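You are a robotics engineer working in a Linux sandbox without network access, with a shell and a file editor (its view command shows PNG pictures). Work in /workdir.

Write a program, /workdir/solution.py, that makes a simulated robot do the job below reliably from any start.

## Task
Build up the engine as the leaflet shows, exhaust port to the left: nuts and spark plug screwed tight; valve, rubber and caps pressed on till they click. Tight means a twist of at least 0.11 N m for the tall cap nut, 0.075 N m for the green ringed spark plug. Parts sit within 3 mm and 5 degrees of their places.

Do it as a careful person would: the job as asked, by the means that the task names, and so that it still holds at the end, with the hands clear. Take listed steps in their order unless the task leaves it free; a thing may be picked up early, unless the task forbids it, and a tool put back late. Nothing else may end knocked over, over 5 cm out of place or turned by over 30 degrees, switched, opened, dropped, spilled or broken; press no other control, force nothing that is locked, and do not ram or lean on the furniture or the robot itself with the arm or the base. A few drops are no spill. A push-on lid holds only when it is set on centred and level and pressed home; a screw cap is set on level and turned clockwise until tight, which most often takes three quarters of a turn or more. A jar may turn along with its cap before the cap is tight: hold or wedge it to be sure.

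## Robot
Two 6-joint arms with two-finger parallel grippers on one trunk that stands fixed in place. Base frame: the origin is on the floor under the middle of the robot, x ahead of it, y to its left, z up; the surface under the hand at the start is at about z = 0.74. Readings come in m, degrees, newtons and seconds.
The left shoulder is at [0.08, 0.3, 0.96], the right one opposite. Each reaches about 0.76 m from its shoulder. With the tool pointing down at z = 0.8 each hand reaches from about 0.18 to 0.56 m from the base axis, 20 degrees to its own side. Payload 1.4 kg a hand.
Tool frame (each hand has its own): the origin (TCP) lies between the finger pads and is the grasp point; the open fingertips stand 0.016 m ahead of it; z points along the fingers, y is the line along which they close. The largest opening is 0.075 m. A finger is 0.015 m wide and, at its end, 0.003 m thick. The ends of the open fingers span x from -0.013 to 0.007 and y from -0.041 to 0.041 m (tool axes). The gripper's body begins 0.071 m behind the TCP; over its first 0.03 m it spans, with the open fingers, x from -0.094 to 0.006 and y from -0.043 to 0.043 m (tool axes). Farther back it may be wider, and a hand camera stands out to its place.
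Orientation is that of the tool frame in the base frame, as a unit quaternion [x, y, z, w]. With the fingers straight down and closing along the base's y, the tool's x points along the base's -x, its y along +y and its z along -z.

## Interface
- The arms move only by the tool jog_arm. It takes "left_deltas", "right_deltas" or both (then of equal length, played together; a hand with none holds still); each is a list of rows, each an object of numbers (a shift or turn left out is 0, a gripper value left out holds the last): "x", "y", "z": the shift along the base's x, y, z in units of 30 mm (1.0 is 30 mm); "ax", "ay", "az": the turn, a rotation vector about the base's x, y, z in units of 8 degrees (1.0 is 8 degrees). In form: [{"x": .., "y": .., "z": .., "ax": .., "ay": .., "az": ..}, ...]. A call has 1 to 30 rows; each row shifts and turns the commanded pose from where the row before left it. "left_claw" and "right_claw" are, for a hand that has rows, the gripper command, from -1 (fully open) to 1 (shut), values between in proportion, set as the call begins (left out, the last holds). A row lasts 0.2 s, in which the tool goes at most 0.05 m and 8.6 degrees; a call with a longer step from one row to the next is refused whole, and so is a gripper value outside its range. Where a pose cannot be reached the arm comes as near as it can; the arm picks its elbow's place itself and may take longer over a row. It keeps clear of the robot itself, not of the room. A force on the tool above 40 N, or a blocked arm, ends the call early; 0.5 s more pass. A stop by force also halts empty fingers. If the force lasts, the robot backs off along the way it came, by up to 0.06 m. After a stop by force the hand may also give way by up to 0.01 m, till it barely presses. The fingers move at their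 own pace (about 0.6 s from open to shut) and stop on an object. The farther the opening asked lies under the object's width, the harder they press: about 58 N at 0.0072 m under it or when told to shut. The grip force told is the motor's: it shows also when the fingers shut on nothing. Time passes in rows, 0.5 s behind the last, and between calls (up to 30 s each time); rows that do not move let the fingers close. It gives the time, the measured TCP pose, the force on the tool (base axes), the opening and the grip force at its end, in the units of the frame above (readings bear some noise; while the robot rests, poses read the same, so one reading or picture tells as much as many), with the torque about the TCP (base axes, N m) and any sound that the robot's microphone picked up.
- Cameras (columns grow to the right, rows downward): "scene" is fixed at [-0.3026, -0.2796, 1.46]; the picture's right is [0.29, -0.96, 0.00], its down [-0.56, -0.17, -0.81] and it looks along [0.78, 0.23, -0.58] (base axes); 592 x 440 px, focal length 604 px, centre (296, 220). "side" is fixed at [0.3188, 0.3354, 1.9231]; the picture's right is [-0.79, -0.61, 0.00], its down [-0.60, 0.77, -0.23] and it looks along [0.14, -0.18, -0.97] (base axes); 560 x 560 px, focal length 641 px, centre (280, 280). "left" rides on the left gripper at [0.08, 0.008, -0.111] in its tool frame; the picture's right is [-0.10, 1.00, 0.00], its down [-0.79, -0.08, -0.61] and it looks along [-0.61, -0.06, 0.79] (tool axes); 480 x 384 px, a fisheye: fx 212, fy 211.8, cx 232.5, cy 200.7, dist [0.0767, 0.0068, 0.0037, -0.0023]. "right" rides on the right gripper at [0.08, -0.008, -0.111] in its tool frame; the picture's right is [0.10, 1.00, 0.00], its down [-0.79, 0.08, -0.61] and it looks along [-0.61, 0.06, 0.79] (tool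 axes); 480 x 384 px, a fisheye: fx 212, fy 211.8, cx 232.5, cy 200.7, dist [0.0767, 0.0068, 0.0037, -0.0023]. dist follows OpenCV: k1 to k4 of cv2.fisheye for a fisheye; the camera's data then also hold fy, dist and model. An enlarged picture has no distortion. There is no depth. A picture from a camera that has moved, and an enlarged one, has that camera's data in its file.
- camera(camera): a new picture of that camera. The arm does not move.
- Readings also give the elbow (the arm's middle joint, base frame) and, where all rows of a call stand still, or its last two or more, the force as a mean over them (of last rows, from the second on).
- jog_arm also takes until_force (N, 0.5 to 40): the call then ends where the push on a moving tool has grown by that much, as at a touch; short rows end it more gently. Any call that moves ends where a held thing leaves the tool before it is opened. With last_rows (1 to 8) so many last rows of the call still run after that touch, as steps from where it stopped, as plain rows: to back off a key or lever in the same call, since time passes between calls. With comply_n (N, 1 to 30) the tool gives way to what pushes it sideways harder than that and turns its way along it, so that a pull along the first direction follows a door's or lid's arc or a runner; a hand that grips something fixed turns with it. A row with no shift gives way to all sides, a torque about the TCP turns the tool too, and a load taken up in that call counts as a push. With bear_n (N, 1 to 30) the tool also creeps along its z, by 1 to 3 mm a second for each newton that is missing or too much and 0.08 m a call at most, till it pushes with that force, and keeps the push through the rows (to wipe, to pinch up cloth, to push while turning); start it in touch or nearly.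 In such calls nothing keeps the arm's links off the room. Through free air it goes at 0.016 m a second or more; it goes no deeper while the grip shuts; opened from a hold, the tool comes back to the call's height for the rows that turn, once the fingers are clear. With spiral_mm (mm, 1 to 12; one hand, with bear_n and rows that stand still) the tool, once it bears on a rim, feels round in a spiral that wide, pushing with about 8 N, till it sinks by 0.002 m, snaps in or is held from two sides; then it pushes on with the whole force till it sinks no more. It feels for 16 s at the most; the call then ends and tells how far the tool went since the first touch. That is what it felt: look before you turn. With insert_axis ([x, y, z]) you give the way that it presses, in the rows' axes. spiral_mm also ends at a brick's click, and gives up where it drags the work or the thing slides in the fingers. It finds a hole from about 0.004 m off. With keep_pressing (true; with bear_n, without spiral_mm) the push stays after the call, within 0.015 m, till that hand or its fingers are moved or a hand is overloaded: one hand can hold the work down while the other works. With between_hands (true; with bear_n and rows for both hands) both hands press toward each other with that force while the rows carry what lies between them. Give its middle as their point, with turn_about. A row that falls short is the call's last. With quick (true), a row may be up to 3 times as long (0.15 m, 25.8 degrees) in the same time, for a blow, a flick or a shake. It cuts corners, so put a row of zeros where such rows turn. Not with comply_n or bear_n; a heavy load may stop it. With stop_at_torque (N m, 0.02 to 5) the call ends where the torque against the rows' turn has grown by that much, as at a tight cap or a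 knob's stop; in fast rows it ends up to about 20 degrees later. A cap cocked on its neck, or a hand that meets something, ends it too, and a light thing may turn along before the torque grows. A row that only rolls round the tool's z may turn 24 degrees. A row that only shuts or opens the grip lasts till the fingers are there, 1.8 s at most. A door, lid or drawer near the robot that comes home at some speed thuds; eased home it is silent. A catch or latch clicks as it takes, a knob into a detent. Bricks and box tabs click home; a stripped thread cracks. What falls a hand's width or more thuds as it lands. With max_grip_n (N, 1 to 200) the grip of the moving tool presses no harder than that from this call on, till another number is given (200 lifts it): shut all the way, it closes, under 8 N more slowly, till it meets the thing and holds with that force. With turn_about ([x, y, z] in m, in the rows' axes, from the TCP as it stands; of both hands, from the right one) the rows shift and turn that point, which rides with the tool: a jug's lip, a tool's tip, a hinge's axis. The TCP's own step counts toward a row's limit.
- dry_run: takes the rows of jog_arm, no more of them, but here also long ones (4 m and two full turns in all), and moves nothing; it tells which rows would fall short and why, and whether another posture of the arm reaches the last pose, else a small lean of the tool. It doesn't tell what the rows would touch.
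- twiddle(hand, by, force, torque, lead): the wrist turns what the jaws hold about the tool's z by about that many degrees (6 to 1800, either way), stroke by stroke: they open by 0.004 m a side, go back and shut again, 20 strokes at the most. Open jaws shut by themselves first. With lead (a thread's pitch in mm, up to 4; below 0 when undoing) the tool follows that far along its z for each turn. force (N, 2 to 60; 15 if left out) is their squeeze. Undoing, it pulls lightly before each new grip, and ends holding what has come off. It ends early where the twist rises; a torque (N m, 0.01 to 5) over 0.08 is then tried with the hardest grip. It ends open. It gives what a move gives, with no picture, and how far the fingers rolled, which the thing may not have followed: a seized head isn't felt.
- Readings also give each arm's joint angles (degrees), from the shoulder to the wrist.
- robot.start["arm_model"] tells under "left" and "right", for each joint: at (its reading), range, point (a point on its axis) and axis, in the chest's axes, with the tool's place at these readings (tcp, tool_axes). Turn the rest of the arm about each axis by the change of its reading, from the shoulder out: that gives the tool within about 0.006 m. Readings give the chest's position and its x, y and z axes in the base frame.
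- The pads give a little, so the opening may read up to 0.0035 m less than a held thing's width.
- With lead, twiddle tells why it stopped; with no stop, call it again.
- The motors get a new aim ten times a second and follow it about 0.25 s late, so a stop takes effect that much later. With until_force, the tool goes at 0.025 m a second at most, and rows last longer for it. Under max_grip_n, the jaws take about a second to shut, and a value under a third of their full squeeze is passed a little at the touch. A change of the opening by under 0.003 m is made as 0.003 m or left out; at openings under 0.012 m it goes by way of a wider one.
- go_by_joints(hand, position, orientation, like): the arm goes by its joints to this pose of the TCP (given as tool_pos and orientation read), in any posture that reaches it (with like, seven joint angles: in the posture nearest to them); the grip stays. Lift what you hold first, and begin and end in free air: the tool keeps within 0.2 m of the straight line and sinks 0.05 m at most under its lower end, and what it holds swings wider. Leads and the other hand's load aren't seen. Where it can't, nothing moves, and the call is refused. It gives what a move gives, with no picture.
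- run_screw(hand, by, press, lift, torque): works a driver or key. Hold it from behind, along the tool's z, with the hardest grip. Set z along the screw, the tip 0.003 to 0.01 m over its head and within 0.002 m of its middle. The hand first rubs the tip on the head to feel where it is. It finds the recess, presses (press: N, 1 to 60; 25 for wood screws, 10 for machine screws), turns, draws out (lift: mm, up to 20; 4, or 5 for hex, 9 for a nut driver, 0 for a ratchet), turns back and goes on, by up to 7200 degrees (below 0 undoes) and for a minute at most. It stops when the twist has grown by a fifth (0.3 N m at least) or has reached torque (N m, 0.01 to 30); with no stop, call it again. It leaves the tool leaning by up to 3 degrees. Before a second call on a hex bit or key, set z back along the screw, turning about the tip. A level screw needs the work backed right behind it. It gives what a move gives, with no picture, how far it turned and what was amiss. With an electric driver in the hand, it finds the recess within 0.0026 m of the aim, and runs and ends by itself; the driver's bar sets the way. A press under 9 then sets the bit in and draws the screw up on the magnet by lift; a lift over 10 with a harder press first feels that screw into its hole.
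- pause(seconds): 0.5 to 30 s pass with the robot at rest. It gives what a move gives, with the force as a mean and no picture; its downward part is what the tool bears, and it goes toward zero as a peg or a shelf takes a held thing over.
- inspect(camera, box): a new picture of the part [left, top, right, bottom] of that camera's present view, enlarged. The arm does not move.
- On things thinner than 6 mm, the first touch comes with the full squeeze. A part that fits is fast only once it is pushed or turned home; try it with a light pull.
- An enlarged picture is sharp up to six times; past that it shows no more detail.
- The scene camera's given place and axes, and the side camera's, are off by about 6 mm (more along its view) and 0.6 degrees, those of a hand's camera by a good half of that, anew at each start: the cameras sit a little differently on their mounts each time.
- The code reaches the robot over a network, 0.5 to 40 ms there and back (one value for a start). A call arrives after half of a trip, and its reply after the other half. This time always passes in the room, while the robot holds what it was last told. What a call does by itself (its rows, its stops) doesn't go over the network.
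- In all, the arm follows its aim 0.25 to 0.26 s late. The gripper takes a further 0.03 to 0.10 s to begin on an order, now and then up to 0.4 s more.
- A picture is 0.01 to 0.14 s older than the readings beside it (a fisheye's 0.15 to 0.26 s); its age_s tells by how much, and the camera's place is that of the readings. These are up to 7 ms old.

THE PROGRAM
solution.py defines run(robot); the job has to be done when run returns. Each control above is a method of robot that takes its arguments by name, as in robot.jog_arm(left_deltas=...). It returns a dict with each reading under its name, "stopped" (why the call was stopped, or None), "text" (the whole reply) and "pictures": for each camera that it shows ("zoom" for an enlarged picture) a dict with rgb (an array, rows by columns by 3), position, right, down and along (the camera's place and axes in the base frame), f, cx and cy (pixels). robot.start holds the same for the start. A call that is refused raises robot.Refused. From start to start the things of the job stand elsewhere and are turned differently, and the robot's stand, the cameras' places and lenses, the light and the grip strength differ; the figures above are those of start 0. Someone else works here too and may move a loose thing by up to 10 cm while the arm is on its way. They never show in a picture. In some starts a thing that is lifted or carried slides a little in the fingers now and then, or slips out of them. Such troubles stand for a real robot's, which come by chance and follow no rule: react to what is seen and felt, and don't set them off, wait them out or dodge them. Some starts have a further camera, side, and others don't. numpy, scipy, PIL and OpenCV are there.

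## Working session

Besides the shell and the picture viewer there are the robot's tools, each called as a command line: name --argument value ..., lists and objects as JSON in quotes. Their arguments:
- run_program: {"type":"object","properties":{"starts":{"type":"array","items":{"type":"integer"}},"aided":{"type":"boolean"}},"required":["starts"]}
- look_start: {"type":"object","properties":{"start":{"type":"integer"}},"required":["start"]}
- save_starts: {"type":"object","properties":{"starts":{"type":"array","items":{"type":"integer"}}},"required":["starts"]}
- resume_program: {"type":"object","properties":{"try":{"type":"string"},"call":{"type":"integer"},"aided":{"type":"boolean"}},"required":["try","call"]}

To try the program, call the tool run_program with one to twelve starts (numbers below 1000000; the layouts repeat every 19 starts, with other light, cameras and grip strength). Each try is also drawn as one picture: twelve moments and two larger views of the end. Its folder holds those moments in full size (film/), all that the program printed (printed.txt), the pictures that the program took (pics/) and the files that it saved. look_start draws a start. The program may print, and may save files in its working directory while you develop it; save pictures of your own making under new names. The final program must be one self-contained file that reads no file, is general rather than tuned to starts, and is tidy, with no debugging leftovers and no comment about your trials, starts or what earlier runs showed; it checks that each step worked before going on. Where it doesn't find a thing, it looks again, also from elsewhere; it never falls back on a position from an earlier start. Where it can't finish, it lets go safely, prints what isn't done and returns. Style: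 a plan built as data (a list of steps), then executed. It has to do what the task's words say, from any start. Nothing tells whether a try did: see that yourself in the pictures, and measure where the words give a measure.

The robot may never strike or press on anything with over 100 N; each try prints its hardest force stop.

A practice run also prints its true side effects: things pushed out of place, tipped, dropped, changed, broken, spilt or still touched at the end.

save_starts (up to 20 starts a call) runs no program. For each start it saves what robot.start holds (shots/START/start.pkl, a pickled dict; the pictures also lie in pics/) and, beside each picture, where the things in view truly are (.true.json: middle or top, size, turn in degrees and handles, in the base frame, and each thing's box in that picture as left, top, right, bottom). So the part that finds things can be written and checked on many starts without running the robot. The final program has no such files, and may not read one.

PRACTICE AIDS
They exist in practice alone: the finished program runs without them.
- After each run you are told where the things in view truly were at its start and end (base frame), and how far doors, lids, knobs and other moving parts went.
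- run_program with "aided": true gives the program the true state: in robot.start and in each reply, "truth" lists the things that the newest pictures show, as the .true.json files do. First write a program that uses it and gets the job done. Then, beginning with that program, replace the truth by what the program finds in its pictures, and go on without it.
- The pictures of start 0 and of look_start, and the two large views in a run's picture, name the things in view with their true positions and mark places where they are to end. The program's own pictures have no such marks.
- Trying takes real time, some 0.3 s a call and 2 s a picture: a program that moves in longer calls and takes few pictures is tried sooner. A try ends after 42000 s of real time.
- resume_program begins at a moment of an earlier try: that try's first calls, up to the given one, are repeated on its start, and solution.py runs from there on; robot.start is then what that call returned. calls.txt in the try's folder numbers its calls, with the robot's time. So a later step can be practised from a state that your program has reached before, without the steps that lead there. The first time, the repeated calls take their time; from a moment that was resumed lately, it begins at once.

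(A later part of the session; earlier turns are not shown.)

```bash
cd /workdir; cat src/g_parts.py
```

```text
# ---------------------------------------------------------------- the parts, and how they may be held

def pinch(centre, across, width, reach, leans, cost=0.0):
    """Holds that close along a line through a part (mm), with the fingertips reaching so far past it.

    A lean is the tool's angle from the part's axis; above zero the hand's camera is on the low side."""
    holds = []
    for lean in leans:
        R = stance(heading(across) - math.pi / 2, lean * DEG)
        position = np.array(centre) - R @ [min(2.4 - 0.8 * reach, 0), 0, 16 - reach]
        holds.append((pose(position * MM, R), width * MM, cost))
    return holds


def round_pinch(height, width, reach, cost=0.0, leans=range(-96, 102, 6)):
    return pinch((0, 0, height), Y, width, reach, leans, cost)


def end_pinch(length, reach):
    """Holds on the two ends of a part that lies."""
    middle = Z * length / 2
    return [(about(middle * MM, rot(X * way * math.pi / 2)) @ T, width, cost)
            for T, width, cost in pinch(middle, Y, length, reach, [0], 0.3) for way in (1, -1)]


def disc_pinch(width, depth, leans, cost):
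    """Holds on the rim of a disc, with the fingers' lowest corner so deep under its lower face (mm)."""
    holds = []
    for lean in leans:
        R = stance(0.0, lean * DEG)
        corner = np.array([FINGER_EDGE * np.clip(lean / 15, -1, 1), 0, 16])
        position = -R @ corner
        position[2] = -depth - (np.array([(x, 0, 16) for x in (FINGER_EDGE, -FINGER_EDGE)]) @ R[2]).min()
        holds.append((pose(position * MM, R), width * MM, cost))
    return holds


def fin_pinch(x, width, backs, cost):
    """Holds on fins that run along y, with the fingers' lowest corner so far short of their middle (mm)."""
    return [(shifted(turn(Z, math.pi / 2) @ T, np.array([x, -back, 0]) * MM), width, cost + back / 20)
            for T, width, _ in disc_pinch(width, -14, range(0, 60, 6), 0) for back in backs]


def wall_pinch(bore, outside, top, depth, sides, leans):
    """Holds with one finger in a bore and one outside, their lowest corner so deep under the top (mm)."""
    holds = []
    blade = np.vstack([[(FINGER_EDGE, 0, -59), (FINGER_EDGE, 0, 16)], np.c_[FINGER[:, 1], 0 * FINGER[:, 1], FINGER[:, 0]]])
    for side, way, lean in itertools.product(sides, (1, -1), leans):
        out = compass(side * DEG)
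        R = stance(heading(way * out) - math.pi / 2, lean * DEG)
        along, z = blade @ R.T @ np.cross(out, Z), blade @ R[2]
        low = z.argmin()
        rim = z[low] + depth
        ends = [np.interp(rim, z[part], along[part]) for part in (slice(low, None, -1), slice(low, None))]
        inner = math.sqrt(bore ** 2 - ((ends[0] - ends[1]) / 2) ** 2)
        position = out * (inner + outside) / 2 - np.cross(out, Z) * np.mean(ends) + Z * (top - rim)
        holds.append((pose(position * MM, R), (outside - inner) * MM, abs(lean - 20) / 60))
    return holds


def tipped(shape, tilt, spin=0.0):
    """The pose of a shape that is spun, then tipped over by so many degrees, and set down on the origin."""
    R = rot(Y * tilt * DEG) @ rot(Z * spin * DEG)
    return pose([*-(R @ shape.middle)[:2], -(shape.corners @ R[2]).min()], R)


MARGINS = (7 * MM, 4.5 * MM, 3 * MM)


class Sort:
    """A sort of thing: its shape, how many turns about z leave it the same (0 if round), and its colours.

    It may lie in each of its rests (tilt and spin), or lean on something at one of its slants. With a lift,
    it may lie that much higher, on something that it hides. After each of its twin turns it looks much the same."""

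    def __init__(self, name, shape, order, hues, count=1, rests=((0, 0),), slants=(), lift=0.0, twins=()):
        self.name, self.shape, self.order, self.hues, self.count, self.lift = name, shape, order, hues, count, lift
        self.rests = [tipped(shape, *rest) for rest in rests]
        self.twins = [about(shape.middle * Z, rot(np.array(twin) * DEG)) for twin in twins]
        self.slants = [tipped(shape, tilt, 30) for tilt in slants]

    def turned(self, rest, step):
        order = self.order if abs(rest[2, 2]) > 0.99 else 1
        return [turn(Z, yaw) @ rest for yaw in (np.arange(0, 2 * math.pi / order - 0.01, step) if order else [0.0])]


class Kind(Sort):
    """A sort of part. Its frame has z up as it sits in the engine, and the origin at its lower end.

    Its carries are holds that serve to move it about, but not to fit it."""

    def __init__(self, name, shape, order, hues, holds, grip, weight=0.0, carries=(), **more):
        super().__init__(name, shape, order, hues, **more)
        self.grip, self.weight = grip, weight
        self.spins = poses_of(np.zeros(3), turns(2, np.arange(order or 24) * 2 * math.pi / (order or 24)))
        self.holds, self.widths, self.costs = (np.array(column) for column in zip(*holds, *carries))
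        self.fitting = len(holds)
        balls = hand_balls(self.widths.min() + 2 * MARGINS[-1])
        ways = np.array([rot(X * a) @ (x, 0, z) for a in (-0.5, -0.1, 0.1, 0.5) for x, z in polygon(1.0, 72)])
        self.extremes = balls[np.unique((ways @ balls[:, :3].T + balls[:, 3]).argmax(1))]


ANY_LEAN, ALL_ROUND, STEEP = range(-96, 102, 6), range(-176, 181, 8), range(-24, 66, 6)

GREY, YELLOW, WOOD = ["grey"], ["yellow", "wood"], ["wood"]
SLANTS = (66, 78, 102, 114, 126)
QUARTERS, FLIP = [90 * Z, 180 * Z, 270 * Z], [180 * X]

BLOCK = Sort("block", block_shape(), 1, WOOD, twins=QUARTERS)
BOARD = Sort("board", board_shape(), 1, WOOD, twins=[180 * Z])
RACK = Sort("rack", rack_shape(), 2, WOOD)
LEAFLET = Sort("leaflet", leaflet_shape(), 1, GREY)

OIL_CAP = Kind("oil cap", oil_cap_shape(), 0, YELLOW, round_pinch(17, 26, 5, 0, ALL_ROUND) + end_pinch(24.2, 3), 40,
               rests=[(0, 0), (180, 0), (90, 0)], slants=(60,), twins=FLIP)
VALVE = Kind("valve", valve_shape(), 2, GREY,
             pinch((0, 0, 30.5), Y, 48, 4, ANY_LEAN) + pinch((0, 0, 30.5), X, 44, 4, ANY_LEAN, 0.3)
             + [hold for a in range(0, 180, 15) for hold in pinch((0, 0, 41), compass(a * DEG), 26, 3, STEEP, 0.5)],
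             40, rests=[(0, 0), (52.4, 0), (72.9, 90), (180, 0)], twins=[90 * Z])
RUBBER = Kind("rubber", rubber_shape(), 0, GREY, round_pinch(21, 36.7, 7) + round_pinch(15, 36.7, 3, 0.5, ALL_ROUND), 30,
              rests=[(0, 0), (180, 0), (90, 0)], twins=FLIP)
DOWEL = Kind("dowel", dowel_shape(), 0, GREY, round_pinch(10.5, 10, 4.5) + round_pinch(10, 10, 2, 0.6, ALL_ROUND)
             + end_pinch(16, 2), 40,
             count=2, rests=[(0, 0), (90, 0)])
BASE_GASKET = Kind("base gasket", gasket_shape(86, 26.6, 5.4, "green"), 4, ["green"],
                   wall_pinch(26.6, 43, 0.75, 5.5, [0], STEEP), 20, lift=0.014)
BARREL = Kind("barrel", barrel_shape(), 1, GREY, wall_pinch(21.2, 47, 74, 13, [0, 90, 180, 270], STEEP), 200, 6.3,
              twins=QUARTERS)
HEAD_GASKET = Kind("head gasket", gasket_shape(80, 22, 4, "copper"), 4, ["copper"],
                   wall_pinch(22, 40, 0.75, 5.5, [0], STEEP), 20, lift=0.014)
HEAD = Kind("head", head_shape(), 2, GREY, pinch((0, 0, 27), X, 33.2, 9, STEEP), 200, 3.0, twins=[90 * Z],
            carries=fin_pinch(0, 33.2, (15, 27, 35, 41), 0))
WASHER = Kind("washer", washer_shape(), 0, YELLOW, disc_pinch(16, 3.5, STEEP, 0) + disc_pinch(16, 1.5, STEEP, 0.4)
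              + disc_pinch(16, -0.4, STEEP, 1.2), 40, count=4)
NUT = Kind("nut", nut_shape(), 0, GREY, round_pinch(19, 15, 3) + round_pinch(13, 15, 2.5, 0.5, ALL_ROUND)
           + round_pinch(6, 15, 2.5, 0.8, ALL_ROUND) + end_pinch(26, 2), 40,
           count=4, rests=[(0, 0), (90, 30)], slants=SLANTS, twins=FLIP)
PLUG = Kind("plug", plug_shape(), 0, GREY, round_pinch(46, 12, 4) + round_pinch(56, 12, 3, 0.6, ALL_ROUND)
            + round_pinch(24.5, 23, 3, 0.6, ALL_ROUND), 200,
            rests=[(90, 30), (98, 30)], slants=(0, 20, 40, *SLANTS))
PLUG_CAP = Kind("plug cap", plug_cap_shape(), 0, ["scarlet", "red"], round_pinch(27, 21, 5) + round_pinch(18, 21, 3, 0.5, ALL_ROUND)
                + end_pinch(46, 3), 40,
                rests=[(0, 0), (90, 0)], slants=SLANTS, twins=FLIP)

Thread = collections.namedtuple("Thread", "height opening grip twist")
THREADS = {NUT: Thread(21, 0.024, 22, 0.11), PLUG: Thread(48, 0.024, 30, 0.075)}
PRESS_OPENINGS = {VALVE: 0.019, RUBBER: 0.028}
STRADDLE = 0.016
ATTEMPTS = 6


class Part(Body):
    fuzz = 0.8

    def __init__(self, kind, T):
        super().__init__(kind.name, kind.shape, T)
        self.kind, self.fitted, self.shunned = kind, False, 0.0

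    def place(self, T):
        self.T = T.copy() if self.parent is None else inv(self.parent.world()) @ T

    def over(self, T):
        """A pose for it, but spun as it is now if it is round."""
        return T if self.kind.order else pose(T[:3, 3], swing(self.world()[:3, 2], T[:3, 2]) @ self.world()[:3, :3])

    def spun_to(self, T):
        """Its pose in its parent's frame, but spun like another such pose if it is round."""
        return self.T if self.kind.order else pose(self.T[:3, 3], swing(T[:3, 2], self.T[:3, 2]) @ T[:3, :3])

    def spun(self, motions):
        """These motions, and for a six-sided part also those that spin it."""
        T = self.world()
        spins = (0, 15, 30, 45) if self.kind in (NUT, PLUG) else (0,)
        return [motion @ about(T[:3, 3], rot(T[:3, 2] * a * DEG)) for motion in motions for a in spins]

    def hand_over(self, parent):
        self.T = self.world() if parent is None else inv(parent.world()) @ self.world()
        self.parent = parent


# ---------------------------------------------------------------- planning a move

HOVER = 0.035
REGRASP_COST = 2.5


def exit_way(T):
    """The most upward way in the plane of the fingers."""
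    return unit(Z - T[..., 2:3, 1] * T[..., :3, 1])


def strain(q, room):
    """How awkward these postures are."""
    cost = 2 * np.exp(-np.maximum(room, 0) / (8 * DEG)) + 0.1 * (q[:, 5] / 1.5) ** 2 + 0.15 * (q[:, 4] - math.pi / 2) ** 2
    return np.where(room > 2 * DEG, cost, np.inf)


STRAIGHT = np.eye(4)[None]
ASKEW = np.array([about(0.012 * Z, rot(np.array([a, 0, b]) * DEG)) for a in range(-45, 46, 15) for b in range(-30, 31, 15)])


class Station:
    """The ways in which one arm can hold a part at one pose, and what each costs.

    With skews, the fingers may close askew, so that the part has to turn to them. If the arm has the part
    already, that hold is the only one."""

    def __init__(self, arm, part, T, rise=HOVER, taking=True, extra=None, skews=STRAIGHT):
        self.arm, self.part, self.kind, self.T, self.taking = arm, part, part.kind, T, taking
        kind = part.kind
        holds, self.widths, costs, self.leeway = kind.holds, kind.widths, kind.costs + part.shunned, 0.0
        if arm.load is part:
            holds, self.widths, costs, self.leeway = inv(part.T)[None], [arm.opening + MM], np.zeros(1), 1.5 * MM
        self.poses = (T @ kind.spins[:, None] @ holds[:, None, None] @ skews).reshape(len(holds), -1, 4, 4)
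        self.skews = np.tile(skews, (len(kind.spins), 1, 1))
        self.askew = np.linalg.norm(rotvec(self.skews[:, :3, :3]), axis=1)
        self.rise = rise * exit_way(self.poses)
        self.costs, self.openings = np.full(self.poses.shape[:2], np.inf), np.zeros(self.poses.shape[:2])
        low = (self.poses[..., 2, :3] @ kind.extremes[:, :3].T - kind.extremes[:, 3]).min(-1)
        low += self.poses[..., 2, 3] - TABLE + self.leeway
        able = (low > 0) & (np.abs(self.poses[..., 2, 1]) < 0.6)
        able[len(holds) if taking else kind.fitting:] = False
        poses = self.poses[able]
        q, room = arm.linkage.readings(poses)
        room = np.minimum(room, arm.linkage.readings(poses_of(poses[:, :3, 3] + self.rise[able], poses[:, :3, :3]))[1])
        self.costs[able] = (strain(q, room) + np.exp(-low[able] / (1.5 * MM)) + 6 * poses[:, 2, 1] ** 2
                            + (0 if extra is None else extra(arm, poses)))
        self.costs += costs[:, None] / 2 + self.askew / (12 * DEG)

    def screen(self):
        """Rule out at once the holds in which the hand is plainly inside something."""
        for hold, width in enumerate(self.widths):
            able = np.flatnonzero(np.isfinite(self.costs[hold]))
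            balls = hand_balls(width + 2 * MARGINS[-1])
            balls = carried(self.poses[hold, able], np.vstack([balls[:-len(PALM_BALLS):5], balls[-len(PALM_BALLS):]]))
            self.costs[hold, able[self.arm.room.touching(balls, [self.part])]] = np.inf
        return self

    def check(self, hold, spin):
        """Add what the things round about cost."""
        T, best, askew = self.poses[hold, spin], np.inf, self.askew[spin] > 0
        path = self.arm.linkage.readings(np.array([shifted(T, k * self.rise[hold, spin]) for k in (0, 0.3, 1)]))[0]
        shut = self.arm.room.clearance(carried(T, hand_balls(self.widths[hold])), [self.part], table=False)
        for margin in (11 * MM,) * int(askew) + MARGINS if self.taking else MARGINS[-1:]:
            opening = min(self.widths[hold] + 2 * margin, MOST_OPEN)
            balls = carried(T, hand_balls(opening))
            least = min(shut, self.arm.clearance(path, opening, [] if askew else [self.part], table=False)) + self.leeway
            if least > 0 and (balls[:, 2] - balls[:, 3]).min() + self.leeway > TABLE:
                cost = 2 * math.exp(-least / (2.5 * MM)) + self.taking * max(MARGINS[0] - margin, 0) * 120
                if cost < best:
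                    best, self.openings[hold, spin] = cost, opening
            if least > 6 * MM or least < -9 * MM:
                break
        self.costs[hold, spin] += best
        self.openings[hold, spin] = max(self.openings[hold, spin], MM)

    def confirm(self, hold):
        """Check the best spin for a hold against the things round about. Tells whether it already was."""
        spin = int(self.costs[hold].argmin())
        known = self.openings[hold, spin] > 0
        if not known:
            self.check(hold, spin)
        return known

    def best(self):
        """How the part that the arm has is best spun here; None if it cannot be brought here."""
        while self.costs.min() < np.inf:
            if self.confirm(0):
                return self.kind.spins[self.costs.argmin()]
        return None


def best_touch(arms, poses, costs, opening, skip, rise=HOVER):
    """The arm and the pose, out of these, that are the best for reaching something with the empty hand."""
    options = []
    for arm in arms:
        q, room = arm.linkage.readings(poses)
        above, more = arm.linkage.readings(poses_of(poses[:, :3, 3] + rise * exit_way(poses), poses[:, :3, :3]))
        cost = costs + strain(q, np.minimum(room, more))
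        options += [(cost[k], arm, poses[k], np.linspace(q[k], above[k], 3)) for k in np.flatnonzero(cost < np.inf)]
    best = np.inf, None, None
    for cost, arm, T, path in sorted(options, key=lambda option: option[0]):
        if cost > best[0]:
            break
        least = arm.clearance(path, opening, skip)
        if least > 0.3 * MM and cost + 2 * math.exp(-least / (2.5 * MM)) < best[0]:
            best = cost + 2 * math.exp(-least / (2.5 * MM)), arm, T
    return best[1:]


class Move:
    """One arm's way to take a part at one station and to put it down at another."""

    def __init__(self, source, target, hold):
        self.arm, self.final, self.hold, self.width = source.arm, not target.taking, hold, source.widths[hold]
        first, second = (int(station.costs[hold].argmin()) for station in (source, target))
        self.grasp, self.skew = inv(source.T) @ source.poses[hold, first], source.skews[first]
        self.opening = source.openings[hold, first]
        self.goal = target.poses[hold, second] @ inv(self.grasp @ inv(self.skew))


def free_spots(room, arms, part):
    """Places on the bench where a part may be put down: some for each arm, and some for both."""
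    grid = np.array(list(itertools.product(*(np.arange(a + 0.04, b - 0.04, 0.012) for a, b in zip(*BENCH)))))
    points = apply(room.engine.T, level(grid, 0))
    free = np.min([points @ wall[:3] + wall[3] for wall in room.walls] + [grid[:, 1] - BENCH[0][1] - 0.01], axis=0)
    for body in room.bodies:
        if body is not part:
            hull = ConvexHull(apply(body.world(), body.shape.corners)[:, :2]).equations
            free = np.minimum(free, (points[:, :2] @ hull[:, :2].T + hull[:, 2]).max(1))
    free -= part.shape.radius * 0.8
    reaches = [np.linalg.norm((points - arm.linkage.foot)[:, :2], axis=1) for arm in arms]
    unfit, spots = (free < 0.006) | (points[:, 0] < 0.2 + part.shape.radius), []
    for reach in [np.max(reaches, 0), *reaches] * 5:
        worth = np.where(unfit | (reach > 0.66), -np.inf, np.minimum(free, 0.04) / 0.04 - ((reach - 0.42) / 0.17) ** 2)
        if worth.max() > -np.inf:
            spots.append((points[worth.argmax()], free[worth.argmax()]))
            unfit |= np.linalg.norm(points - spots[-1][0], axis=1) < 0.045
    return spots


def stopovers(room, arms, part):
    """Poses in which a part may rest between two holds, each with its cost."""
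    for spot, free in free_spots(room, arms, part):
        for rest in part.kind.rests:
            for T in part.kind.turned(rest, 30 * DEG):
                yield shifted(T, spot), REGRASP_COST + 2 * math.exp(-free / 0.015)


def way_down(arm):
    """The pose in which an arm best sets its load on the bench, however it holds it."""
    part, balls, options = arm.load, hand_balls(arm.opening + 2 * MARGINS[-1]), []
    ups = np.vstack([(rest @ part.kind.spins)[:, 2, :3] for rest in part.kind.rests])
    for spot, free in free_spots(arm.room, [arm], part)[:6]:
        yaw, pitch, roll = (a.ravel() * DEG for a in np.meshgrid(range(-90, 91, 30), range(-30, 91, 8), range(-180, 180, 15)))
        T = poses_of(np.zeros(3), stance(heading(spot - arm.linkage.foot) + yaw, pitch, roll))
        load = T @ part.T
        lowest = (load[:, 2, :3] @ part.shape.corners.T).min(1) + load[:, 2, 3]
        fall = np.maximum(lowest - (T[:, 2, :3] @ balls[:, :3].T - balls[:, 3]).min(1), 0)
        T[:, :3, 3] = spot - (load @ np.r_[part.shape.middle, 1])[:, :3] * [1, 1, 0] + np.outer(fall - lowest, Z)
        tilt = np.arccos(np.minimum(load[:, 2, :3] @ ups.T, 1).max(1))
        cost = strain(*arm.linkage.readings(T)) + tilt / (8 * DEG) + fall / (3 * MM) + 2 * math.exp(-free / 0.015)
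        options += [(cost[k], T[k]) for k in np.argsort(cost)[:60] if cost[k] < np.inf]
    for _, T in sorted(options, key=lambda option: option[0]):
        path, room = arm.linkage.readings(np.array([T, shifted(T, HOVER * Z)]))
        if room.min() > 2 * DEG and arm.clearance(path, arm.opening + 0.012, [part], table=False) > 2 * MM:
            return T @ part.T
    raise Trouble(f"there is no room to put the {part.name} down")


def cheapest_way(stations, tolls, goals, most):
    """The cheapest chain of moves from the first station of an arm to its goal, and its cost."""
    costs = np.array([[station.costs.min(1) for station in row] for row in stations])
    while True:
        rested, layers, ends = np.r_[0, np.full(len(tolls) - 1, np.inf)], [], []
        for _ in range(most):
            taken = rested[:, None] + costs
            put = (taken.min(1)[:, None] + costs).transpose(1, 0, 2).reshape(len(tolls), -1)
            ends.append(taken.min(1) + [goal.costs.min(1) for goal in goals])
            layers.append((taken.argmin(1), put.argmin(1)))
            rested = put.min(1) + tolls
        if np.min(ends) == np.inf:
            return [], np.inf
        last, side, hold = np.unravel_index(np.argmin(ends), np.shape(ends))
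        target, chain, sure = goals[side], [], True
        for layer in range(last, -1, -1):
            node = layers[layer][0][side, hold]
            chain.insert(0, (stations[side][node], target, hold))
            sure &= stations[side][node].confirm(hold) & target.confirm(hold)
            costs[side, node, hold] = stations[side][node].costs[hold].min()
            if target in stations[side]:
                costs[side, stations[side].index(target), hold] = target.costs[hold].min()
            if layer:
                side, hold = divmod(layers[layer - 1][1][node], costs.shape[2])
                target = stations[side][node]
        if sure:
            return [Move(*link) for link in chain], float(np.min(ends))


def plan_moves(arms, part, goals):
    """The moves that bring a part to a goal: at once if that is easy, else by putting it down on the way."""
    stations = [[Station(arm, part, part.T).screen()] for arm in arms]
    moves, cost = cheapest_way(stations, [np.inf], goals, 1)
    if cost > REGRASP_COST + 1.5:
        stops = list(stopovers(arms[0].room, arms, part))
        tolls = [np.inf] + [toll for _, toll in stops]
        for arm, row in zip(arms, stations):
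            row += [Station(arm, part, T) for T, _ in stops]
        moves, cost = cheapest_way(stations, tolls, goals, 4)
        if cost > 2 * REGRASP_COST + 3:
            for arm, row in zip(arms, stations):
                row[0] = Station(arm, part, part.T, skews=ASKEW).screen()
            moves, cost = cheapest_way(stations, tolls, goals, 4)
    return moves, cost


def plan_aside(arms, part):
    """The move that takes a part to a free spot, or None."""
    stations = [[Station(arm, part, part.T).screen()] for arm in arms]
    ways = [(toll, *cheapest_way(stations, [np.inf], [Station(arm, part, T) for arm in arms], 1))
            for T, toll in stopovers(arms[0].room, arms, part) if norm(T[:3, 3] - part.T[:3, 3]) > 0.06]
    moves = min(ways, key=lambda way: way[0] + way[2], default=(0, [], 0))[1]
    return moves[0] if moves else None
```

```bash
cd /workdir; cat src/gs_survey.py; cat dev/harness.py dev/main.py
```

```text
# ---------------------------------------------------------------- finding the things on the bench

FIXTURES = [BLOCK, BOARD, RACK, LEAFLET]
BIG_THINGS = [[BLOCK, BOARD], [BASE_GASKET], [HEAD_GASKET], [RACK], [BARREL, HEAD], [LEAFLET]]
SMALL_THINGS = [[OIL_CAP, WASHER], [PLUG_CAP], [VALVE, RUBBER, PLUG], [NUT, DOWEL]]


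class Survey(Eyes):
    """Looking over the bench."""

    def __init__(self, robot):
        super().__init__(robot)
        self.eyes = []

    def things(self, *sorts):
        return [body for body in self.room.bodies if getattr(body, "kind", None) in sorts]

    def loose(self, kind):
        return [part for part in self.things(kind) if not part.fitted]

    def nearest_arm(self, point):
        return min(self.arms, key=lambda arm: norm(arm.linkage.foot - point))

    def bench_cells(self):
        grid = np.array(list(itertools.product(np.arange(-0.54, 0.53, 0.025), np.arange(-0.25, 0.33, 0.025))))
        cells = apply(self.engine.T, level(grid, 0.01))
        return cells[(cells[:, 0] > 0.18) & (self.engine.shape.distance(level(grid, 0.014)) > 0.003)]

    def scan(self, cells, times, far=(0.33, 0.45)):
        """Pictures that show each of these points from so many sides. The camera shuns the places of earlier scans."""
        wanted, tries, sides, earlier = np.full(len(cells), times), np.zeros(len(cells)), [], self.eyes
        apart = np.linalg.norm(cells[:, None] - cells, axis=2)

        def want(eyes):
            return sum(6 * np.exp(-np.sum((eyes - eye) ** 2, 1) / 0.12 ** 2) for eye in earlier)

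        for _ in range(6 * times):
            worth = wanted * (tries < times)
            if worth.sum() < max(len(cells) / 30, 1):
                return
            chosen = np.argmax((apart < 0.2) @ worth * (worth > 0))
            target = cells[chosen]
            tries[apart[chosen] < 0.09] += 1
            arm = self.nearest_arm(target)
            arm.other.park()
            covers = self.covers(arm) + [self.room.trunk]
            if not arm.face(target, far, (45, 90), want, lambda eye: unhidden(eye, target[None], covers)[0]):
                continue
            views = [arm.picture(target, 0.3)]
            earlier.append(views[0].eye())
            way = earlier[-1] - cells
            local = apply(inv(views[0].frame.world()), cells)
            todo = (wanted > 0) & (np.linalg.norm(way, axis=1) < 0.55) & (unit(way)[:, 2] > 0.6)
            todo &= np.all(np.abs(local[:, :2]) < local[:, 2:] * [1.3, 1.0], axis=1)
            for side in sides:
                todo &= np.sum(side * unit(way), 1) < math.cos(15 * DEG)
            todo[todo] = unhidden(earlier[-1], cells[todo], covers + views[0].covers)
            todo &= past_balls(earlier[-1], cells, views[0].limbs)
            sides.append(np.zeros_like(cells))
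            while todo.any() and len(views) < 9:
                gain = (apart < 0.1) @ (todo * 1.0) * todo
                if gain.max() < 6 and len(views) > 1:
                    break
                views.append(arm.picture(cells[todo & (apart[gain.argmax()] < 0.1)].mean(0), 0.11))
                shown = todo & views[-1].inside(views[-1].project(cells), 25)
                wanted[shown] -= 1
                sides[-1][shown] = unit(way[shown])
                todo[shown], todo[gain.argmax()] = False, False
            yield from views

    def close_views(self, part, count):
        """A wide and a close picture of a part from each of so many sides; one of them shows an end of it."""
        point, radius, axis, ways = part.centre(), part.shape.radius, part.world()[:3, 2], []
        ring = point + level(np.vstack([polygon(0.7 * radius, 6), [0, 0]]), 0)

        def want(eyes):
            way = unit(eyes - point)
            return sum((5 * np.exp(-np.sum((way - old) ** 2, 1) / 0.35 ** 2) for old in ways), 3 * np.maximum(0.6 - abs(way @ axis), 0))

        for _ in range(count):
            for share, arm in itertools.product((0.8, 0.4), sorted(self.arms, key=lambda one: norm(one.linkage.foot - point))):
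                covers = [body for body in self.room.bodies if body is not part] + [self.room.trunk]
                arm.other.park()
                if arm.face(point, (0.17 + radius, 0.3 + radius), (40, 90), want, lambda eye: unhidden(eye, ring, covers).mean() > share):
                    yield from (arm.picture(point, 0.2), arm.picture(point, radius + 0.025))
                    ways.append(unit(apply(arm.hand.T, arm.mount[:3, 3]) - point))
                    break

    def hints(self):
        """Where things are likely to be, going by those that have been found."""
        hints = []
        for board in self.things(BOARD):
            hints += [(WASHER, board.T @ pose((x * MM, y * MM, 0.015))) for x, y in WASHER_RIBS]
            hints += [(NUT, board.T @ pose((x * MM, y * MM, 0.008))) for x, y in PEGS[:4]]
        for gasket in self.loose(BASE_GASKET) + self.loose(HEAD_GASKET):
            hints += [(RACK, pose((*gasket.T[:2, 3], TABLE), rot(Z * (heading(gasket.T[:3, 0]) + k * math.pi / 2))) @ pose(0.06 * X))
                      for k in range(4)]
        return hints

    def finder(self, views):
        for arm in self.arms:
            if arm.bench is None and any(view.arm is arm for view in views):
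                arm.bench = bench_tint([view for view in views if view.arm is arm], self.bench_cells())
        return Finder(self.room, views)

    def survey(self, cells, far=(0.33, 0.45)):
        """Look over these points of the bench for all the things that are not yet known."""
        views = list(self.scan(cells, 2, far))
        self.room.bodies = [body for body in self.room.bodies if body.name != "unknown"]
        finder = self.finder(views)
        for groups in (BIG_THINGS, SMALL_THINGS):
            for group in groups:
                wanted = [sort for sort in group for _ in range(sort.count - len(self.things(sort)))]
                if wanted:
                    finder.find(wanted, self.hints())
            if groups is BIG_THINGS:
                finder.align(self.things(*FIXTURES))

    def look_at(self, part):
        """Find a loose part anew from close by, however it lies. Gives None if it is not there."""
        views = list(self.close_views(part, 2))
        if not views:
            return part
        self.room.bodies.remove(part)
        finder = self.finder(views)
        finder.align([body for body in self.things(*FIXTURES) if norm(body.centre() - part.centre()) < 0.25])
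        found = finder.find([part.kind], [(part.kind, part.T)], [part.centre()])
        for view in views[1::2]: show(view, found, 'look at')
        if found and found[0].merit < 0.8:
            self.room.bodies.remove(found.pop())
        trace('look at', part.name, [(gap(part.T, new.T) * np.repeat([1000, 1 / DEG], 3), new.merit) for new in found])
        return found[0] if found else None

    def search(self, kind, last):
        """Look for a part round the place where it was last known to be, and then all over the bench."""
        cells = self.bench_cells()
        nearby = [] if last is None else [(cells[np.linalg.norm((cells - last)[:, :2], axis=1) < 0.15], (0.26, 0.38))]
        for area, far in nearby + [(cells, (0.33, 0.45)), (cells, (0.26, 0.36))]:
            self.survey(area, far)
            for part in self.loose(kind):
                part = self.look_at(part)
                if part is not None:
                    return part
        raise Trouble(f"no {kind.name} is to be found")
import pickle,time,traceback,glob,os,sys
np.set_printoptions(precision=2,suppress=True,linewidth=170)
QUIET=set()
def trace(tag,*a):
    if tag.strip() not in QUIET: print(tag,*[f'{x:.2f}' if isinstance(x,float) else x for x in a])
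def G6(a,b): return gap(a,b)*np.repeat([1000,1/DEG],3)
def said(r): return ' / '.join(l[:90] for l in r['text'].split('\n') if not l.startswith(('left','right','chest')))
def describe(e,moves): return [(m.arm.side,'hold %d lean %.0f'%(m.hold,angle(m.grasp[:3,2],-Z)/DEG*np.sign(-m.grasp[2,0])),'skew %.0f'%(norm(rotvec(m.skew[:3,:3]))/DEG),round(m.opening*1000),apply(inv(e.engine.T),m.goal[:3,3]).round(2).tolist(),round(m.goal[2,2],1).item()) for m in moves]
def record(tag,arm,path):
    with open('moves.pkl','ab') as f: pickle.dump((tag,arm.side,path[-4:],arm.q,arm.aim,arm.linkage.weight(arm.q),arm.load.name if arm.load else None,np.r_[arm.reply[arm.side+'_ft_force'],arm.reply[arm.side+'_ft_torque']]),f)
class Counted:
    def __init__(s,robot): s.robot=robot;s.start=robot.start;s.Refused=robot.Refused;s.n=0;s.last=robot.start;s.log=[]
    def __getattr__(s,k):
        f=getattr(s.robot,k)
        def call(**a):
            s.n+=1;r=f(**a)
            if 't' in r: s.last=r
            with open('replies.txt','a') as o: o.write(f"{s.n} {k} {({x:(len(y) if x.endswith('deltas') else y) for x,y in a.items()})} stopped={r.get('stopped')} | "+' / '.join(l for l in r['text'].split('\n') if not l.startswith(('left_','right_','chest')))+'\n')
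            return r
        return call
def _named():
    g={k:v for k,v in globals().items() if isinstance(v,(type,Shape)) or callable(v) and getattr(v,'__module__',None)==__name__ or type(v).__name__ in('Kind','Sort')}
    for k,v in list(g.items()):
        if type(v).__name__ in('Kind','Sort'): g[k+'.shape']=v.shape
    g.update({f'F{k}':v for k,v in FINGERS.items()})
    return g
def checkpoint(state,label=''):
    names={id(v):k for k,v in _named().items()};names[id(ROBOT)]='ROBOT'
    class P(pickle.Pickler):
        def persistent_id(s,o): return names.get(id(o))
    r=ROBOT.last
    with open(f"ck_{r['t']:.1f}_{ROBOT.n}.pkl",'wb') as f:
        pickle.dump((np.r_[r['left_tool_pos'],r['right_tool_pos']],ROBOT.n),f);P(f).dump(state)
    print(f"CK call {ROBOT.n} t {r['t']:.0f} cpu {time.process_time():.0f} {label}")
def load_ck(path,robot=None):
    names=_named();names['ROBOT']=robot
    class U(pickle.Unpickler):
        def persistent_load(s,k): return names[k]
    with open(path,'rb') as f:
        n=pickle.load(f)[1];return U(f).load(),n
def restore():
    r=ROBOT.start
    if r['t']==0: return None
    here=np.r_[r['left_tool_pos'],r['right_tool_pos']]
    files=[f for f in sorted(glob.glob("/workdir/runs/*/ck_*.pkl"),reverse=True) if abs(float(f.split('ck_')[1].split('_')[0])-r['t'])<3+r['t']*.01]
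    best=min(files,key=lambda f:round(norm(pickle.load(open(f,'rb'))[0]-here)*1000+.2*abs(float(f.split('ck_')[1].split('_')[0])-r['t']),1))
    state,ROBOT.n=load_ck(best,ROBOT);print('resumed',best,r['t'],(pickle.load(open(best,'rb'))[0]-here)*1000)
    if 'upgrade' in globals(): upgrade(state)
    for a in state.arms: a.read(r)
    return state
def pack(view,**kw):
    a=view.arm
    return dict(rgb=cv2.imencode('.png',view.rgb)[1],f=view.f,cx=view.centre[0]+.5,cy=view.centre[1]+.5,hand=view.frame.parent.T.copy(),mount=view.frame.T.copy(),
        side=a.side,opening=a.opening,q=a.q.copy(),oq=a.other.q.copy(),ohand=a.other.hand.T.copy(),oopening=a.other.opening,**kw)
def show(view,bodies,name='',covers=()):
    im=(255*(view.rgb[...,::-1]/255.)**(1/1.3)).astype(np.uint8).copy()
    for k,b in enumerate(bodies):
        n,p,a=visible(view,b,covers,250,border=0)
        for u,v in view.project(apply(b.world(),p)): cv2.circle(im,(int(round(u*4)),int(round(v*4))),3,[(0,255,0),(255,255,0),(255,0,255),(0,255,255)][k%4],-1,cv2.LINE_AA,2)
    cv2.putText(im,f'{ROBOT.n} {name}',(4,14),0,.5,(0,255,255),1);cv2.imwrite(f'v{ROBOT.n:04d}_{len(glob.glob(f"v{ROBOT.n:04d}*"))}.jpg',im)
def run(robot):
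    global ROBOT
    ROBOT=Counted(robot);out=sys.stdout;sys.stdout=open('log.txt','w',buffering=1)
    global STATE
    STATE=restore()
    try: script(ROBOT,STATE)
    except Exception:
        traceback.print_exc(file=sys.stdout)
        if STATE is not None: checkpoint(STATE,'crash')
    sys.stdout.close();sys.stdout=out;print(''.join(open('log.txt').readlines()[-3:])[-400:])
def script(robot,e):
    global STATE
    QUIET.update(['step','settle','cand','found','mount'])
    if e is None:
        e=STATE=Job(robot);e.prepare()
        print('found',[(b.name,(apply(inv(e.engine.T),b.centre())*1000).round().tolist(),round(angle(b.T[:3,2],Z)/DEG),round(float(b.merit),2)) for b in e.room.bodies[1:]])
    e.work(PLAN[:LAST])
LAST=99
```

```bash
cd /workdir; sed -n '/^def barrel_shape/,/^def washer_shape/p;/^def stud_tips_shape/,/^$/p' src/b_shapes.py; sed -n '/^class Finder/,$p' src/gr_finder.py; ls -la runs/056_start9 | grep -v ' v0' | head -20
```

```text
def stud_tips_shape():
    s = Shape(0.8)
    for x, y in STUDS:
        s.lathe([(3.35, 170), (3.35, STUD_TOP)], "grey", at(x, y), rings=(1,))
    return s.finish()

def barrel_shape():
    s = Shape(2.5)
    s.lathe([(25.5, 0), (25.5, 10)], "black", rings=(0,))
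    for z in np.linspace(10, 71, 7):
        s.slab(94, 94, 12, z, z + 3, "black")
    s.slab(76, 76, 12, 10, 73, "black", loops=())
    s.prism(rounded(76, 76, 12), 73, 74.1, "grey", loops=(1,), uprights=False)
    s.ring(21.2, 74.1)
    for x, y in STUDS:
        s.ring(5.25, 74.1, at(x, y))
    s.lathe([(15, 38), (15, 68)], "grey", at(0, 0, 38, -X), rings=(1,))
    s.ring(11.4, 68, at(0, 0, 38, -X))
    s.bore = 21.2
    return s.finish()


def head_shape():
    s = Shape(2.0)
    s.slab(94, 94, 12, 0, 12, "grey")
    s.ring(7.6, 12)
    for x, y in STUDS:
        s.ring(4.4, 12, at(x, y))
    sideways = pose(matrix=np.c_[Y, Z, X])
    for side in (1, -1):
        for x, end, top in ((15.1, 46, 14.7), (43, 40, 12.9)):
            outline = np.array([(-end, 12), (end, 12), (end, 18.7), (top, 32), (-top, 32), (-end, 18.7)])
            s.prism(outline, side * x - 1.5, side * x + 1.5, "grey", sideways)
        s.prism(np.array([(17, 12), (46, 12), (46, 18.7), (17, 30.6)]) * [side, 1], -1.5, 1.5, "grey", sideways)
    return s.finish()


def washer_shape():
class Finder:
    """Finds things in a set of views, and adds them to the room."""

    def __init__(self, room, views):
        self.room, self.charts = room, [Chart(view, room) for view in views]
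        self.hands = list(dict.fromkeys(view.frame.parent for view in views))

    def add(self, body):
        self.room.bodies.append(body)
        for chart in self.charts:
            chart.add(body)

    def best_charts(self, point, radius, most=3):
        """The charts, one for each place of the camera, that show a ball best."""
        ring, worths = point + level(np.vstack([polygon(0.75 * radius, 8), [0, 0]]), 0), {}
        for chart in self.charts:
            share, view = chart.shows(ring), chart.view
            worth = share ** 3 / max(view.pixel_size(point), radius / 100) * unit(view.eye() - point)[2]
            if share > 0.3 and worth > worths.get(view.frame.parent, (0,))[0]:
                worths[view.frame.parent] = worth, chart
        ranked = sorted(worths.values(), key=lambda item: -item[0])
        return [chart for worth, chart in ranked[:most] if worth > 0.2 * ranked[0][0]]

    def spots(self, sort, most):
        """Where there are patches of a sort's colour that could be a thing of that sort."""
        size, found = np.sort(sort.shape.high - sort.shape.low), []
        for chart in self.charts:
            patches = cv2.morphologyEx((chart.found > 0.1).astype(np.uint8), cv2.MORPH_OPEN, np.ones((2, 2), np.uint8))
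            _, _, stats, middles = cv2.connectedComponentsWithStats(patches)
            for area, pixel in zip(stats[1:, 4], middles[1:] * 2 + 0.5):
                point = chart.view.on_level(pixel, TABLE + size[0] / 2)
                point = chart.view.on_level(pixel, self.room.floor(point[None])[0] + size[0] * 0.7)
                share = area * (2 * chart.view.pixel_size(point)) ** 2 / (size[1] * size[2])
                if 0.08 < share < 4 and area > 8:
                    found.append((min(share, 0.5, 1 / share) / chart.view.pixel_size(point) ** 0.3, point))
        spots, points, worth = [], np.array([point for _, point in found]), np.array([worth for worth, _ in found])
        while len(spots) < most and worth.any():
            near = np.linalg.norm(points[:, None] - points, axis=2) < 0.004 + 0.4 * sort.shape.radius
            group = near[np.argmax(near @ worth * (worth > 0))] * worth
            spots.append(group @ points / group.sum())
            worth[group > 0] = 0
        return spots

    def weigh(self, charts, shape, poses, slack):
        """Shift each pose to where the shape's upper faces best cover its colour. Gives the areas and poses."""
        centre = np.mean([apply(T, shape.middle) for T in poses], 0)
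        centre[2] = min(centre[2], TABLE + 0.045)
        cell = max(shape.radius / 16, 0.7 * MM)
        half, reach, patches, results = 26, math.ceil(slack / cell), [], []
        steps = np.arange(-half - reach, half + reach + 1) * cell
        grid = centre + np.stack(np.broadcast_arrays(steps, steps[:, None], 0.0), -1)
        for chart in charts:
            patch = cv2.remap(chart.found, chart.pixels(grid).astype(np.float32), None, cv2.INTER_LINEAR, borderValue=-0.04)
            patches.append(patch * np.float32(unit(chart.view.eye() - centre)[2] * cell ** 2 / len(charts)))
        ends = np.cumsum([len(hull) for hull in shape.hulls])[:-1]
        for T in poses:
            corners, total = apply(T, shape.corners), 0
            upper = np.split(shape.distance(shape.corners + T[2, :3] * MM) > 0.3 * MM, ends)
            for chart, patch in zip(charts, patches):
                eye = chart.view.eye()
                flat = eye + (corners - eye) * (centre[2] - eye[2]) / np.minimum(corners[:, 2:] - eye[2], -0.02)
                whole, tops = np.zeros((2, 2 * half + 1, 2 * half + 1), np.uint8)
                for pixels, top in zip(np.split((flat - centre)[:, :2] / cell + half, ends), upper):
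                    fill(whole, pixels)
                    if top.any():
                        fill(tops, pixels[top])
                total = total + cv2.matchTemplate(patch, np.float32(0.25 * whole + 0.75 * tops), cv2.TM_CCORR)
            area, shift = best_shift(total, cell)
            results.append((area, shifted(T, [*shift, 0])))
        return sorted(results, key=lambda result: -result[0])

    def candidates(self, charts, sort, spot):
        """The likeliest poses near a spot, each with the area that it accounts for and whether it lies flat."""
        shape, step = sort.shape, (5 if sort.shape.radius > 0.05 else 10) * DEG

        def placed(rests, point, sink=0.0):
            poses = [shifted(T, point * [1, 1, 0]) for rest in rests for T in sort.turned(rest, step)]
            return [shifted(self.room.dropped(shape, T), (sort.lift - sink) * Z) for T in poses]

        def best(poses, slack):
            first = self.weigh(charts, shape, poses, slack)
            other = [item for item in first if angle(first[0][1][:3, 0] + 2 * first[0][1][:3, 2],
                                                     item[1][:3, 0] + 2 * item[1][:3, 2]) > 50 * DEG]
            return first[:1] + other[:1]

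        found = []
        for rest in sort.rests:
            middle = spot
            for slack in (0.008 + 0.6 * shape.radius, 0.3 * shape.radius)[:1 + (shape.radius > 0.1)]:
                middle = apply(best(placed([rest], middle), slack)[0][1], shape.middle)
            for sink in {0.0, sort.lift}:
                found += [(area, T, True) for area, T in best(placed([rest], middle, sink), 0.2 * shape.radius)]
        middle = apply(max(found, key=lambda item: item[0])[1], shape.middle)
        floors = self.room.floor(middle + level(polygon(shape.radius, 12), 0))
        if sort.slants and floors.max() > TABLE:
            found += [(area, T, False) for area, T in best(placed(sort.slants, middle), 0.3 * shape.radius)]
        if floors.max() > TABLE + 0.02:
            steep = [T for T in sort.rests + sort.slants if T[2, 2] > 0.7]
            for sink in (0.012, 0.027):
                found += [(area, T, False) for area, T in best(placed(steep, spot, sink), 0.6 * shape.radius)]
        return found

    def refine(self, charts, body, flat):
        """Fit a body's edges. Gives the share of them that were found, and their number."""
        views = [chart.view for chart in charts]
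        hands, pairs = [view.frame.parent for view in views], [(view, body) for view in views]
        before, covers = [hand.T for hand in hands], self.room.bodies
        slack, tilt = 0.003 + 0.04 * body.shape.radius, (0.7 if flat else 8) * DEG
        body.doubt((slack, slack, 0.0003 if flat else 0.004), (tilt, tilt, 6 * DEG), np.eye(3))
        free = [body] + [hand.doubt(0.6 * MM, 1e-4) for hand in hands]
        fit(pairs, free, covers, slack, 200)
        results = np.array(fit(pairs, free, covers, MM, 200))
        for hand, T in zip(hands, before):
            hand.T = T
        return results[:, 0] @ results[:, 1] / max(results[:, 1].sum(), 1), results[:, 1].mean()

    def clashes(self, body, others):
        inside = apply(body.T, (body.shape.skin[:, :3] + body.shape.middle) / 2)
        return any(np.mean(other.shape.distance(apply(inv(other.world()), inside)) < 0) > 0.05 for other in others)

    def judge(self, sort, spot, hint=None):
        """The best thing of a sort near a spot or at a hinted pose, or None."""
        charts, shape = self.best_charts(spot, sort.shape.radius), sort.shape
        if not charts:
            return None
        full = 0.35 * np.prod(np.sort(shape.high - shape.low)[1:])

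        def tried(T, flat):
            body = Part(sort, T)
            match, count = self.refine(charts, body, flat)
            area = self.weigh(charts, shape, [body.T], 1e-6)[0][0] / full
            body.flat, body.merit = flat, 0.5 + (match - 0.5) * min(count / 50, 1) + 0.2 * np.clip(area, 0, 1.5) + 0.03 * flat
            body.support = (match - 0.4) * count ** 0.5 + 3 * area + 0.3 * flat
            trace('  cand', sort.name, apply(inv(self.room.engine.T), body.centre()) * 1000, angle(body.T[:3, 2], Z) / DEG, flat, area, match, count, body.merit, body.support)
            return body

        found = self.candidates(charts, sort, spot) if hint is None else [(1.0, hint, True)]
        most = max(area for area, _, _ in found)
        bodies = [tried(T, flat) for area, T, flat in found if area > 0.25 * most > 0]
        solid = [body for body in self.room.bodies if body.name != "block"]
        bodies = [body for body in bodies if body.merit > 0.74 and not self.clashes(body, solid)]
        if bodies:
            best = max(bodies, key=lambda body: body.merit)
            twins = [best.T @ twin for twin in sort.twins]
            twins = [T for T in twins if not best.flat or any(abs(T[2, 2] - rest[2, 2]) < 0.1 for rest in sort.rests)]
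            return max([best] + [tried(T, best.flat) for T in twins], key=lambda body: body.support)
        return None

    def find(self, wanted, hints=(), spots=None):
        """Look for things of sorts that share their colours; the list names a sort once for each thing.

        Hints are pairs of a sort and a pose at which it is likely to be. With spots, it looks only there."""
        wanted, found = list(wanted), []
        for chart in self.charts:
            chart.found = chart.evidence(wanted[0].hues)
        results = [self.judge(sort, apply(T, sort.shape.middle), T) for sort, T in hints if sort in wanted]
        results += [self.judge(sort, spot) for sort in dict.fromkeys(wanted)
                    for spot in spots or self.spots(sort, 2 + 2 * len(wanted))]
        for body in sorted(filter(None, results), key=lambda body: -body.merit):
            if not self.clashes(body, found):
                trace(' found', body.name, apply(inv(self.room.engine.T), body.centre()) * 1000, angle(body.T[:3, 2], Z) / DEG, body.merit, body.kind in wanted)
            if body.kind in wanted and not self.clashes(body, found):
                wanted.remove(body.kind)
                found.append(body)
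                self.add(body)
        return found

    def align(self, bodies):
        """Make the places of the camera agree with each other on the big things."""
        engine = self.room.engine
        pairs = [(chart.view, body) for body in [engine] + bodies
                 for chart in self.best_charts(body.centre(), 0.7 * body.shape.radius, len(self.hands))]
        free = [hand.doubt(1.5 * MM, 0.25 * DEG) for hand in self.hands]
        for body in bodies:
            body.T = pose((*body.T[:2, 3], TABLE), rot(Z * heading(body.T[:3, 0])))
            free.append(body.doubt((0.003, 0.003, 1e-5), (1e-5, 1e-5, 0.02)))
        fit(pairs, free, self.room.bodies, 4 * MM, 250)
total 107636
drwxr-xr-x   3 agent agent   28672 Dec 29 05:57 .
drwxr-xr-x 103 agent agent    4096 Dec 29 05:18 ..
-rw-r--r--   1 agent agent   38899 Jan  1  1970 calls.txt
-rw-r--r--   1 agent agent 1491809 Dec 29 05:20 ck_114.0_122.pkl
-rw-r--r--   1 agent agent 1523228 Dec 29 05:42 ck_1275.2_1374.pkl
-rw-r--r--   1 agent agent 1523235 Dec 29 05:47 ck_1441.1_1628.pkl
-rw-r--r--   1 agent agent 1522973 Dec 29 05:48 ck_1538.7_1693.pkl
-rw-r--r--   1 agent agent 1523234 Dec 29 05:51 ck_1664.7_1868.pkl
-rw-r--r--   1 agent agent 1522336 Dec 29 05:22 ck_231.0_230.pkl
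-rw-r--r--   1 agent agent 1522322 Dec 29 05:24 ck_326.5_331.pkl
-rw-r--r--   1 agent agent 1522405 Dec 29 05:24 ck_326.5_333.pkl
-rw-r--r--   1 agent agent 1522322 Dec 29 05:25 ck_395.4_383.pkl
-rw-r--r--   1 agent agent 1522405 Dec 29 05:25 ck_395.4_385.pkl
-rw-r--r--   1 agent agent 1467949 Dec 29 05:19 ck_46.8_43.pkl
-rw-r--r--   1 agent agent 1522328 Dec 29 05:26 ck_470.9_456.pkl
-rw-r--r--   1 agent agent 1522411 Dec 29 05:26 ck_470.9_458.pkl
-rw-r--r--   1 agent agent 1522339 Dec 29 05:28 ck_549.9_545.pkl
-rw-r--r--   1 agent agent 1522422 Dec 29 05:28 ck_549.9_547.pkl
-rw-r--r--   1 agent agent 1522343 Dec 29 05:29 ck_623.1_621.pkl
```

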